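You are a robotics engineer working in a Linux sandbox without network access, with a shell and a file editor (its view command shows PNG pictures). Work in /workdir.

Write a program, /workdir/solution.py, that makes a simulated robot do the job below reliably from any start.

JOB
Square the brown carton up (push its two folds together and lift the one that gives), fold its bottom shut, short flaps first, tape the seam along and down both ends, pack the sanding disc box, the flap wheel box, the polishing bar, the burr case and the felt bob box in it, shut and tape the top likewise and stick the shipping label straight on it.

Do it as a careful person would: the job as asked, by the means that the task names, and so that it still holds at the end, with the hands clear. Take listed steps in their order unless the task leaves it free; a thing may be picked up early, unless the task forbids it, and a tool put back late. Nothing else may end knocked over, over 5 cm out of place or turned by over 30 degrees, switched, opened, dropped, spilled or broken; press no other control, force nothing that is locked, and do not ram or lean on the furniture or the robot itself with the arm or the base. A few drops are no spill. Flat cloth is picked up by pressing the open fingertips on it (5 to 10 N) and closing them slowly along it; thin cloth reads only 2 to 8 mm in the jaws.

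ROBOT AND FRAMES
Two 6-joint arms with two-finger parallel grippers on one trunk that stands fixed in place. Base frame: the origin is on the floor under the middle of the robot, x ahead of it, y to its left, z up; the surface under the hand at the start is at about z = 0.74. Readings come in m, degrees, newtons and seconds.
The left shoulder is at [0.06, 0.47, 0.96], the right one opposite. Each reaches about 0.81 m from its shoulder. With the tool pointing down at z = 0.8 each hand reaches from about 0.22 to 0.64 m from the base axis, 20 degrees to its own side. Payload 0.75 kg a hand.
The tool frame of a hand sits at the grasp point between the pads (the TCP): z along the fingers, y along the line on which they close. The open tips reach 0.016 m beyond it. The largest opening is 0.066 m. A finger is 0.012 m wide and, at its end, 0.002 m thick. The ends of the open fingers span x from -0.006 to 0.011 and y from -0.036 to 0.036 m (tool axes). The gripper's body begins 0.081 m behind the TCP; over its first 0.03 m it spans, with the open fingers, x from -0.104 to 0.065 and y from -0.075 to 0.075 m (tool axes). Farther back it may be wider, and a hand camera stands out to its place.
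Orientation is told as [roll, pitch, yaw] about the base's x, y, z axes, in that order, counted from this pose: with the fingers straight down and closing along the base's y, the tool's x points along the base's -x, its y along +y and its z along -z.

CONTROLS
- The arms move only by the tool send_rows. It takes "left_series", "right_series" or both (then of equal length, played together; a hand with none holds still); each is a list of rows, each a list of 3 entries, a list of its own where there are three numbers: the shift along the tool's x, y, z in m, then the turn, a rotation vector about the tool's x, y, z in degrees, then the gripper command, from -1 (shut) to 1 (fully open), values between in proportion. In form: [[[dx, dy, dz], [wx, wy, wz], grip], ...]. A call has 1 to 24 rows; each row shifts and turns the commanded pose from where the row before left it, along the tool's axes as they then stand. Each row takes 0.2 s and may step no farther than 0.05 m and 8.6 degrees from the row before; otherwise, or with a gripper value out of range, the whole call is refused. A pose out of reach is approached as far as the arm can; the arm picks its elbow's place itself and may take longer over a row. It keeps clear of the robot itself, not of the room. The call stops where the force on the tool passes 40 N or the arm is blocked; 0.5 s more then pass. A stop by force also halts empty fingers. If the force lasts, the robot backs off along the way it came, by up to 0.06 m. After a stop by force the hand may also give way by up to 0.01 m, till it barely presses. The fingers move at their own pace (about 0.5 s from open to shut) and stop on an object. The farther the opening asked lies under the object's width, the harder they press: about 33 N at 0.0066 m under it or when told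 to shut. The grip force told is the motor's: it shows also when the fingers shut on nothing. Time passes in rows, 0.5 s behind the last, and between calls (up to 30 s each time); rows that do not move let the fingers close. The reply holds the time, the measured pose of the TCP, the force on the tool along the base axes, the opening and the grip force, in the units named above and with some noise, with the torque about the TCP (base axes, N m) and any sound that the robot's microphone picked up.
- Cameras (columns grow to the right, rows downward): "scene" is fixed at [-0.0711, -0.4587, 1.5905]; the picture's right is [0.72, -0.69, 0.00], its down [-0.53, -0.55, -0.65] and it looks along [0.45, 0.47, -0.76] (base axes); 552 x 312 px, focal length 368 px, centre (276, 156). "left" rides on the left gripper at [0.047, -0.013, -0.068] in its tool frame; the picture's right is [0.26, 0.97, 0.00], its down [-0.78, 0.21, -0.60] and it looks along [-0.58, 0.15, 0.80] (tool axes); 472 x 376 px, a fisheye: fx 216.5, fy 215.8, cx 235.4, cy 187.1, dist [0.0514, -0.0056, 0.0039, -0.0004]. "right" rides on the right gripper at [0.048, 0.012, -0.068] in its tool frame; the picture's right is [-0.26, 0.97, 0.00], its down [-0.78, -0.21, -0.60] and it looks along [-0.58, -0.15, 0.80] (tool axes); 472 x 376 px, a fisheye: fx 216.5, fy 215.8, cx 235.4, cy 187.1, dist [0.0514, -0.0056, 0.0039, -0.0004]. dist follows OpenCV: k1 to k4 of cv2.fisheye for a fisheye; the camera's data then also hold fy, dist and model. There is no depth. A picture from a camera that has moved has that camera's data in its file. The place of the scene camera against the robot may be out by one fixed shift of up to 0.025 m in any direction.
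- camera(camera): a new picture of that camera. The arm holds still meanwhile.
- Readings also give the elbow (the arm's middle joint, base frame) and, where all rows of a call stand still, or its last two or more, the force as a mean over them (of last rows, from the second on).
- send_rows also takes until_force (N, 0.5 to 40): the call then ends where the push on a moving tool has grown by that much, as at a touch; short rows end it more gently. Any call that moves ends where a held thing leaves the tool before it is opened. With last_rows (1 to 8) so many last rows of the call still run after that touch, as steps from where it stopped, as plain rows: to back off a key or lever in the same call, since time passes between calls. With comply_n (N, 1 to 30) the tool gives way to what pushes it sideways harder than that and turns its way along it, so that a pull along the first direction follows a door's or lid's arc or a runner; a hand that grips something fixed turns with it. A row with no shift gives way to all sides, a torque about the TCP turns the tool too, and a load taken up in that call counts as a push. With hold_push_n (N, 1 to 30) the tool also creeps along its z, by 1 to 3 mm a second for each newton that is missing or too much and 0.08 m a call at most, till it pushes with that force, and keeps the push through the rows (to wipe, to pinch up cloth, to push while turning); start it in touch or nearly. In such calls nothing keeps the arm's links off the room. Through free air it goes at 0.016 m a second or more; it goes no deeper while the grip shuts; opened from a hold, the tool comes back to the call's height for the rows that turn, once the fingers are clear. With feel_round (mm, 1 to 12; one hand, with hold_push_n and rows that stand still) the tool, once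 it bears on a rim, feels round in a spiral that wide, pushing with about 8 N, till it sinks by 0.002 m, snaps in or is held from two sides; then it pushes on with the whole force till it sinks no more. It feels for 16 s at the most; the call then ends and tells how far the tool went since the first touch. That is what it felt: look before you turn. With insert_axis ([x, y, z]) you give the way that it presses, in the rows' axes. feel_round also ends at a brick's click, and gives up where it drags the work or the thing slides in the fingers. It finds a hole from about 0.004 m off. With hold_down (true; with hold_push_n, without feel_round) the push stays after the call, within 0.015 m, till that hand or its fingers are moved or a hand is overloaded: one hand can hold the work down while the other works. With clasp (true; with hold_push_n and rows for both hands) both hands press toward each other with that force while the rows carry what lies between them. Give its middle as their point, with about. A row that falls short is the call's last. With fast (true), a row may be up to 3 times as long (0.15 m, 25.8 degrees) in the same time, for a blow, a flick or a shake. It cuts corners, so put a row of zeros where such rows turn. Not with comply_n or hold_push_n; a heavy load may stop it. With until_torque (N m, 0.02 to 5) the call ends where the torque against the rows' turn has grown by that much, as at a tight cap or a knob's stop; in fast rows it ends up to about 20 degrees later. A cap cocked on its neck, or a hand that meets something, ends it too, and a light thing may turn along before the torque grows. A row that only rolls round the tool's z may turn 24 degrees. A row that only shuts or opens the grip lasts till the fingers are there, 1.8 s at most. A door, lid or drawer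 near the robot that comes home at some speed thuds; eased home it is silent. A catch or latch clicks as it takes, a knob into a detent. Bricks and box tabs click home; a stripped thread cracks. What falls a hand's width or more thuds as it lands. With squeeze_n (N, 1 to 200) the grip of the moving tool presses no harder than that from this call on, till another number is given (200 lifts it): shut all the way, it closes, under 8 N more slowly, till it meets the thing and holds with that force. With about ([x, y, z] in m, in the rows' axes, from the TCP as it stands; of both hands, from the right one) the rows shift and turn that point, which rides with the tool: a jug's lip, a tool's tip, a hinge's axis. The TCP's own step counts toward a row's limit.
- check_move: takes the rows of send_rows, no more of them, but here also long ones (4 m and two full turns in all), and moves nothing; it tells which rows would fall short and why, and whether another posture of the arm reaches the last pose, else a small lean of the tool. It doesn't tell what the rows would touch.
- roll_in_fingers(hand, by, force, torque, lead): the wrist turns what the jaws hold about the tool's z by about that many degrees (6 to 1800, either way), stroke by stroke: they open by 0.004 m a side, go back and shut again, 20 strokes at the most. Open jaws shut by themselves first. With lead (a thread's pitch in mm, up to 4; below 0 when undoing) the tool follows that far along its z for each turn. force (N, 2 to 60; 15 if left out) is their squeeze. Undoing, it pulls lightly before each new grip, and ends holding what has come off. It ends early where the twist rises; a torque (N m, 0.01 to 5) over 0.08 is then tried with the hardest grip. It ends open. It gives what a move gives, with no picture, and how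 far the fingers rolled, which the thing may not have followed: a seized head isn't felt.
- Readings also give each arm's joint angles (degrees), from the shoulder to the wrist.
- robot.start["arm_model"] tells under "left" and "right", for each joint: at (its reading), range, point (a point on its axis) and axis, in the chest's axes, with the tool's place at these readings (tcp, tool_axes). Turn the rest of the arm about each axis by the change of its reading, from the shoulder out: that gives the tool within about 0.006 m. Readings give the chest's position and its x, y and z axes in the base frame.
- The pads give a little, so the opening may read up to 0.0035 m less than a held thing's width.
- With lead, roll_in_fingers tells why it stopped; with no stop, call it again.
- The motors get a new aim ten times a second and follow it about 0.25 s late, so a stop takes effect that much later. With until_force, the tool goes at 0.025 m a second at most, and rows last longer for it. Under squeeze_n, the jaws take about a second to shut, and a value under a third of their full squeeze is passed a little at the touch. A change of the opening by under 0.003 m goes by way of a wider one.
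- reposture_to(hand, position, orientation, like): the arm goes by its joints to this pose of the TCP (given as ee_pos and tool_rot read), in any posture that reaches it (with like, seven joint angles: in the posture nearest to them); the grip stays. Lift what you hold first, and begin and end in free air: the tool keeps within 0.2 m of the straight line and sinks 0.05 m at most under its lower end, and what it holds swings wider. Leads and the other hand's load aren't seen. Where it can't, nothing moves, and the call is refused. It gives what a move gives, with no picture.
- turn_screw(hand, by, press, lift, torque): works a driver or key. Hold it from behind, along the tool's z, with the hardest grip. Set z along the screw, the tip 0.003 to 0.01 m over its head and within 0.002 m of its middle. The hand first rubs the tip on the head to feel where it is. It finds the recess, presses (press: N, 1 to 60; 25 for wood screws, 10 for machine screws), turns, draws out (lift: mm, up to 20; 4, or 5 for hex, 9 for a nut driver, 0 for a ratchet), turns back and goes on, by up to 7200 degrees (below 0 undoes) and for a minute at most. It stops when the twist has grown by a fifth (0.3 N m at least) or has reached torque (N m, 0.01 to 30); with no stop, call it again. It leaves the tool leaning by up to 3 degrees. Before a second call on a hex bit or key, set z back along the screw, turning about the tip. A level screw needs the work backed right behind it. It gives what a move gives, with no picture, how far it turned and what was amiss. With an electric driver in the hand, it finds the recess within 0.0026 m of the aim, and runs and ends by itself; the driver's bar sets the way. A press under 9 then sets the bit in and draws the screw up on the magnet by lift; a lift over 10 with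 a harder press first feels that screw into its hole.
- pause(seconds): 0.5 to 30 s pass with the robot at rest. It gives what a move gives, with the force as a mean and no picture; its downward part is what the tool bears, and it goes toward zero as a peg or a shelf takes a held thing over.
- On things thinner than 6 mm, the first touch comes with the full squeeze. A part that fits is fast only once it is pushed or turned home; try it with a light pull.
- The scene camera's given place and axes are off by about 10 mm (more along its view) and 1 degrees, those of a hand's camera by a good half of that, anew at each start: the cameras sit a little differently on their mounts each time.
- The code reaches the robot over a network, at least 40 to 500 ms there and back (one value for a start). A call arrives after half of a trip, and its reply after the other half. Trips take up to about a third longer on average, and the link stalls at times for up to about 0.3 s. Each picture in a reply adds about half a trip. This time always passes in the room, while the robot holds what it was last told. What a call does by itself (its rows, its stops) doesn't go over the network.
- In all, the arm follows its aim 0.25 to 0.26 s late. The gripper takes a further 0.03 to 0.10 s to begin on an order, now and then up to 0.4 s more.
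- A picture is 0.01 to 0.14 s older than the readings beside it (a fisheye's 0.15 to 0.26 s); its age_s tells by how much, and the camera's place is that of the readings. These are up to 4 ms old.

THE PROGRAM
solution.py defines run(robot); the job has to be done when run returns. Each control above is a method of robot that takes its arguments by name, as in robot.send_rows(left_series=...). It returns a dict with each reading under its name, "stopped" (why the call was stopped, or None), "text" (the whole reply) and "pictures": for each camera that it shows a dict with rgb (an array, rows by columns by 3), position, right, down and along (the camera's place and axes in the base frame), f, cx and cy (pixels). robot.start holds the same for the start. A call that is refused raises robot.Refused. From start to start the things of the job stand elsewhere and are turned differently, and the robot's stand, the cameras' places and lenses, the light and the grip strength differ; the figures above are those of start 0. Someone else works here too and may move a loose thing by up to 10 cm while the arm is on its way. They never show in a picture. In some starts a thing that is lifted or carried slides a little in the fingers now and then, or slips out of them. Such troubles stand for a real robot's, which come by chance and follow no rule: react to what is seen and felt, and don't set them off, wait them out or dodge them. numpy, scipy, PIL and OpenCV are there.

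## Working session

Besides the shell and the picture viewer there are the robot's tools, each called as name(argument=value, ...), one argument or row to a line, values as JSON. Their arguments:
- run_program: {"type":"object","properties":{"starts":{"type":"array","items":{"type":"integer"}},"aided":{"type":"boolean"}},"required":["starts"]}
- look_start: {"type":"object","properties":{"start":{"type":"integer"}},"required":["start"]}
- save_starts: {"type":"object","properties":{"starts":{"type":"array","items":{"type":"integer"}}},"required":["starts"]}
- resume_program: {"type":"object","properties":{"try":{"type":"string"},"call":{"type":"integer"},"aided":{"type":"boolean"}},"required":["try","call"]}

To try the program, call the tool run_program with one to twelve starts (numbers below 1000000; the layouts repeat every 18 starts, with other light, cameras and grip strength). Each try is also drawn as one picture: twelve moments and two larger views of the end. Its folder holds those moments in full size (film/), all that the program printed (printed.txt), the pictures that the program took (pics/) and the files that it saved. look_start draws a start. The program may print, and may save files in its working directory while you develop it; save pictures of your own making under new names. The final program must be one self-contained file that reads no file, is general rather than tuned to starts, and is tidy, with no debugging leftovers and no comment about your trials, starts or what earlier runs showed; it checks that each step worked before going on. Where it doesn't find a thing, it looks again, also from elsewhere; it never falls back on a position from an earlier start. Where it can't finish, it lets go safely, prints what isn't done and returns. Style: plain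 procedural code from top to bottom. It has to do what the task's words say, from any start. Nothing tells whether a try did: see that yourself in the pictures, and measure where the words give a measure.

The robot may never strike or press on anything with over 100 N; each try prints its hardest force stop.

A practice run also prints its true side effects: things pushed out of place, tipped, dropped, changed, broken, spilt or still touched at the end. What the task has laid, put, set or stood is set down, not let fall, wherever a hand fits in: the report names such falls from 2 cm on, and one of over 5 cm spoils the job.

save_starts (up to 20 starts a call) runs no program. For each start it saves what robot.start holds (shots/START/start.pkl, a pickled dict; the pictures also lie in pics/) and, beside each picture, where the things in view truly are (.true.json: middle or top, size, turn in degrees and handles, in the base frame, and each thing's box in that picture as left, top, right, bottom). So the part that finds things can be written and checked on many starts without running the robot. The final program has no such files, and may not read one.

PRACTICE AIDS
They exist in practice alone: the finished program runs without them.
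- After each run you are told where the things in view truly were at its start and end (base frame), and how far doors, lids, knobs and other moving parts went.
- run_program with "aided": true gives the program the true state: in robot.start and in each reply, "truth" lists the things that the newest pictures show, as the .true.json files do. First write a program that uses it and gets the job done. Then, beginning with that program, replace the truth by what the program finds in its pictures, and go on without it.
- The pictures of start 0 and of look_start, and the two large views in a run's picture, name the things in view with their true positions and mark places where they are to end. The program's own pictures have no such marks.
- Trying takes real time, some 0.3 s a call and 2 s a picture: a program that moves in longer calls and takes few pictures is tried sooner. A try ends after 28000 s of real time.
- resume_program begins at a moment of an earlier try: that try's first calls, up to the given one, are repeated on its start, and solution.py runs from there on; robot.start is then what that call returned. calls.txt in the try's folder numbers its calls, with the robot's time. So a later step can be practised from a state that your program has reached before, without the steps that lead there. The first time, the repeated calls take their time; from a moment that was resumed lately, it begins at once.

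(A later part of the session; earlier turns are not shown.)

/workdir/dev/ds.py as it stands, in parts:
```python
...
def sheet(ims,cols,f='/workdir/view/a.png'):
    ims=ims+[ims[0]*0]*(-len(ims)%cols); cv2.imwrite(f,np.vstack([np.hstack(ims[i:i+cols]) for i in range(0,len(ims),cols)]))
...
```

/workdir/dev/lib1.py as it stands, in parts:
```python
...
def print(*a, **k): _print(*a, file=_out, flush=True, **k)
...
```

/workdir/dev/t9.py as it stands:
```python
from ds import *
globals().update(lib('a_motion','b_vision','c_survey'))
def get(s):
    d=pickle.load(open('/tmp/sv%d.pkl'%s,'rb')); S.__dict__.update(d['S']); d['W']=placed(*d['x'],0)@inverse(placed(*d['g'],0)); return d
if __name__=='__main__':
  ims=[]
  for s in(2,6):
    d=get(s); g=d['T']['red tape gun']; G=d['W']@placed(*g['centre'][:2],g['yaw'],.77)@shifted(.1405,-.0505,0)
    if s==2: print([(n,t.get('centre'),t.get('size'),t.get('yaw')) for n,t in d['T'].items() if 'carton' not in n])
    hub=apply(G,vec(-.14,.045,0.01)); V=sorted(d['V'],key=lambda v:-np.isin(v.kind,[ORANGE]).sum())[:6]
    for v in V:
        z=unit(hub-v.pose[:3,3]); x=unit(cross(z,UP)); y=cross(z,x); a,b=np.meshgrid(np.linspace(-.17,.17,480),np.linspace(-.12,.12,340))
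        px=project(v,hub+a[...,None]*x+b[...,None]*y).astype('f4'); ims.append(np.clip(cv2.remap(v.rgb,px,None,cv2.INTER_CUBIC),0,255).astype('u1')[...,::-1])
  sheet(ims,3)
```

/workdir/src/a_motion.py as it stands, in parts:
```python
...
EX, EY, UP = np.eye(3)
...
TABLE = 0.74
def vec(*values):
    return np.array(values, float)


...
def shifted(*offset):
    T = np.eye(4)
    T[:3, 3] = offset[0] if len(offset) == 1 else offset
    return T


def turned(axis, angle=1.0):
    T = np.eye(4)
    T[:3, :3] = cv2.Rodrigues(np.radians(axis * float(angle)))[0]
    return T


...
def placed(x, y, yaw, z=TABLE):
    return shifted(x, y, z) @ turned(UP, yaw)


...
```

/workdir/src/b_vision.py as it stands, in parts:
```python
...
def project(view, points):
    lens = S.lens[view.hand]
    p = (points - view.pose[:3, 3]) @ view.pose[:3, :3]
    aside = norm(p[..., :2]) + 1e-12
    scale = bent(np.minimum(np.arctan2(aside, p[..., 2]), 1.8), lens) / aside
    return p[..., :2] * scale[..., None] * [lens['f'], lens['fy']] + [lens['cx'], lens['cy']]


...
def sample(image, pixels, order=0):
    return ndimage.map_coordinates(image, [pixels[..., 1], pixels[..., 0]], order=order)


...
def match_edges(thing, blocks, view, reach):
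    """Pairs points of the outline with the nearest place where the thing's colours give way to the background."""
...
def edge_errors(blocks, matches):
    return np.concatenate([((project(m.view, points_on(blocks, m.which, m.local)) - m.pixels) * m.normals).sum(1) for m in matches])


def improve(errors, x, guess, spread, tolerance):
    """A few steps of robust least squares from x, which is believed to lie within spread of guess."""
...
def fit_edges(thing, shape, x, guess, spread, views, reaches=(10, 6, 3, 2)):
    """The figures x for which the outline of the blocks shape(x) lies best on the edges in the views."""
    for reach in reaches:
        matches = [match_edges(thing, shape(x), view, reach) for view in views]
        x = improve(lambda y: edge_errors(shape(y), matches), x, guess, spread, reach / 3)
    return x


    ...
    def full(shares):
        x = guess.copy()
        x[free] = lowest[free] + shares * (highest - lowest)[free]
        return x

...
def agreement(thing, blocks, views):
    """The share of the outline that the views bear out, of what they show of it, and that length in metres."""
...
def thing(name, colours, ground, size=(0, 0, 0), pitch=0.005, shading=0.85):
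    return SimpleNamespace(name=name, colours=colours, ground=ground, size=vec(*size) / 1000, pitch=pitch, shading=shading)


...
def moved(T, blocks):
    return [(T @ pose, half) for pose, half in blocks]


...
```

View /workdir/view/a.png

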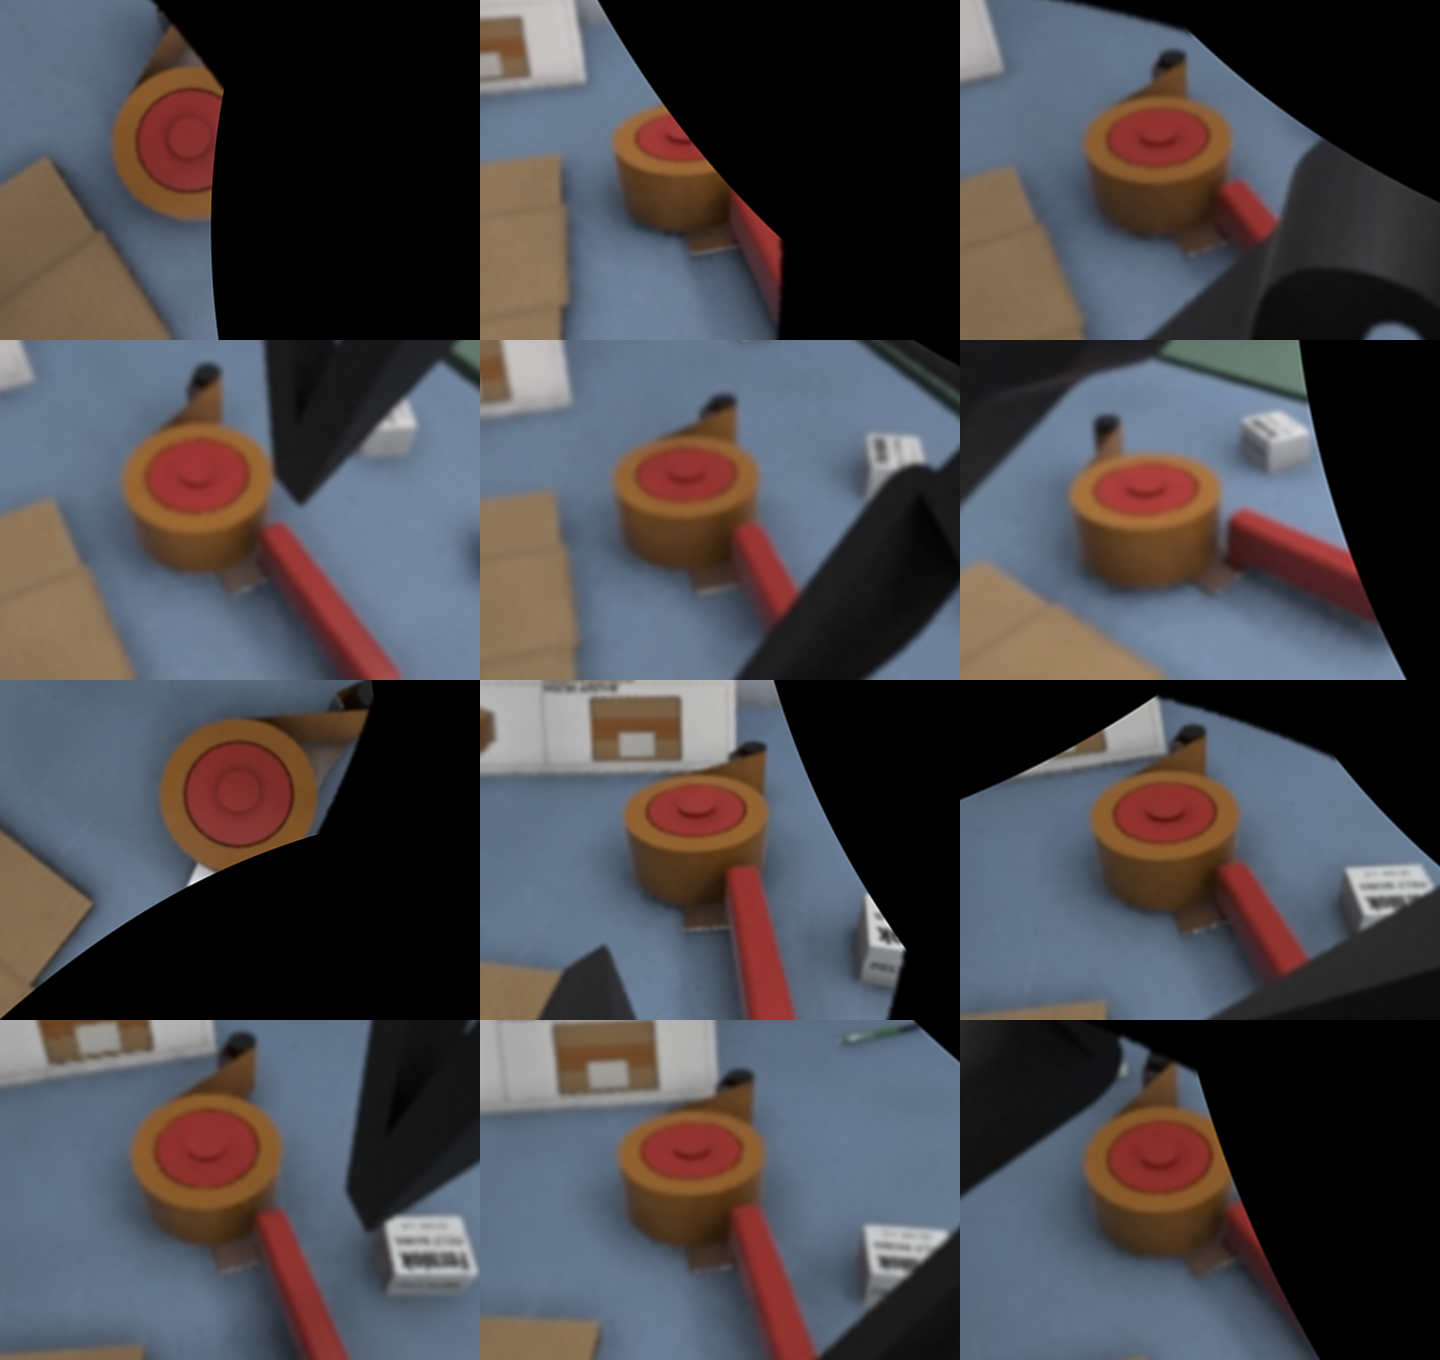

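```bash
cd /workdir/dev; cat > t10.py <<'E'
from t9 import *
GUN=thing('gun',[RED,ORANGE],[BENCH,GREY,WHITE])
def parts(p):
    R=p[2]
    return [(shifted(p[0],p[1],p[3])@turned(UP,a),vec(R,R*.1989,p[4])) for a in np.arange(0,180,22.5)]+[(shifted(p[5:8]),p[8:11])]
p0=vec(-.105,.061,.053,0,.024,-.234,.0335,0,.062,.01,.015)
for s in range(12):
    d=get(s); g=d['T']['red tape gun']; G=d['W']@placed(*g['centre'][:2],g['yaw'],.77)@shifted(.1405,-.0505,0)
    V=sorted(d['V'],key=lambda v:-np.isin(v.kind,[ORANGE]).sum())[:10]
    sh=lambda p:moved(G,parts(p))
    p=fit_edges(GUN,sh,p0,p0,np.full(11,.005),V,(5,3,2)); print(s,(p*1000).round(1),np.round(agreement(GUN,sh(p),V),2))
ims=[]
X,Y=np.meshgrid(np.arange(1.1,0.1,-.005),np.arange(.9,-.9,-.005),indexing='ij'); P=np.stack([X,Y,X*0+TABLE],-1)
for s in range(12):
    d=get(s); K=np.array([sample(v.kind,project(v,P)) for v in d['V']]); n=(K!=DARK).sum(0)+1e-9
    im=np.stack([(K==BENCH).sum(0)/n,np.isin(K,[WHITE,GREY]).sum(0)/n,(K==CARD).sum(0)/n],-1)*255; im[20::40,20::40]=255; ims.append(im.astype('u1'))
sheet(ims,3)
E
python3 t10.py
```

```text
0 [ -99.5   60.1   53.    -3.4   24.  -227.9   34.    -2.3   62.    10.    15. ] [0.94 3.62]
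1 [-101.9   59.8   53.    -2.5   24.  -228.8   35.8   -0.2   62.    10.    15. ] [0.94 3.35]
2 [-101.8   60.3   53.    -4.    24.  -229.3   34.5   -2.6   62.    10.    15. ] [0.94 3.22]
3 [-103.5   60.    53.    -2.1   24.  -231.1   33.8   -2.2   62.    10.    15. ] [0.97 3.7 ]
4 [-103.7   59.6   53.    -0.8   24.  -230.2   33.7   -1.8   62.    10.    15. ] [0.93 4.15]
5 [-102.7   60.1   53.    -0.7   24.  -228.2   32.4   -0.7   62.    10.    15. ] [0.98 3.93]
6 [-104.5   59.4   53.    -0.3   24.  -231.    33.4   -2.8   62.    10.    15. ] [0.93 3.37]
7 [-102.8   59.5   53.    -2.7   24.  -230.1   32.8   -2.5   62.    10.    15. ] [0.93 3.36]
8 [-102.6   59.8   53.    -2.3   24.  -232.    36.6    1.    62.    10.    15. ] [0.98 3.72]
9 [-104.3   60.7   53.    -1.1   24.  -230.5   34.2   -2.1   62.    10.    15. ] [0.94 4.62]
10 [-104.    60.3   53.    -1.1   24.  -227.4   33.9   -2.3   62.    10.    15. ] [0.98 3.62]
11 [-103.9   60.    53.    -1.6   24.  -228.1   33.9   -1.9   62.    10.    15. ] [0.96 2.89]
```

View /workdir/view/a.png

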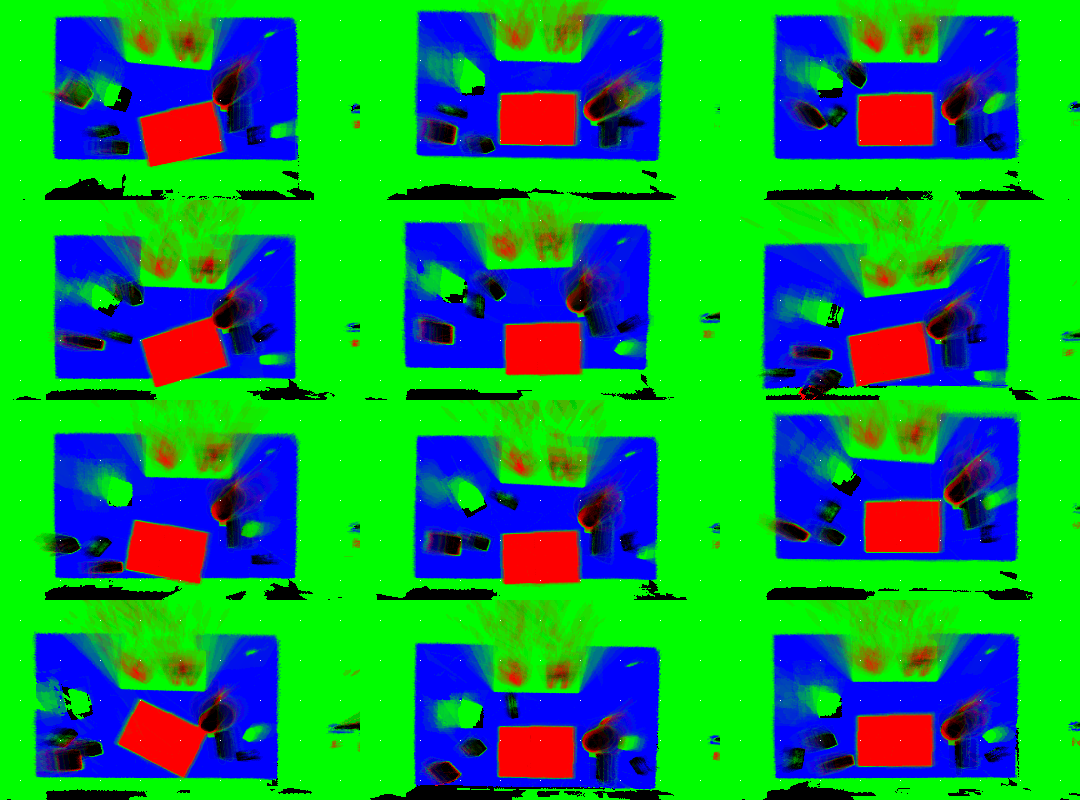

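```bash
cd /workdir/dev; cat > t10.py <<'E'
from t9 import *
GUN=thing('gun',[RED,ORANGE],[BENCH,GREY,WHITE])
def parts(p):
    R=p[2]
    return [(shifted(p[0],p[1],p[3])@turned(UP,a),vec(R,R*.1989,p[4])) for a in np.arange(0,180,22.5)]+[(shifted(p[5:8]),p[8:11])]
p0=vec(-.105,.061,.053,0,.024,-.234,.0335,0,.062,.01,.015); A=[]
for s in range(12):
    d=get(s); g=d['T']['red tape gun']; G=d['W']@placed(*g['centre'][:2],g['yaw'],.77)@shifted(.1405,-.0505,0)
    V=sorted(d['V'],key=lambda v:-np.isin(v.kind,[ORANGE]).sum())[:10]; p=p0
    for reach in(5,3,2):
        M=[match_edges(GUN,moved(G,parts(p)),v,reach) for v in V]; H=np.array([h for _,h in parts(p)])
        def err(y):
            K=np.array([h for _,h in parts(y)])/H
            return edge_errors(moved(G,parts(y)),[SimpleNamespace(**dict(vars(m),local=m.local*K[m.which])) for m in M])
        p=improve(err,p,p0,np.full(11,.005),reach/3)
    A.append(p*1000)
print(np.median(A,0).round(1),np.std(A,0).round(1),sep='\n')
E
python3 t10.py
```

```text
[-104.5   60.6   51.9   -0.1   24.2 -229.1   33.8   -2.    63.5    9.7   15.4]
[1.1 0.6 0.6 0.9 0.6 1.1 1.2 1.5 0.7 0.4 0.7]
```

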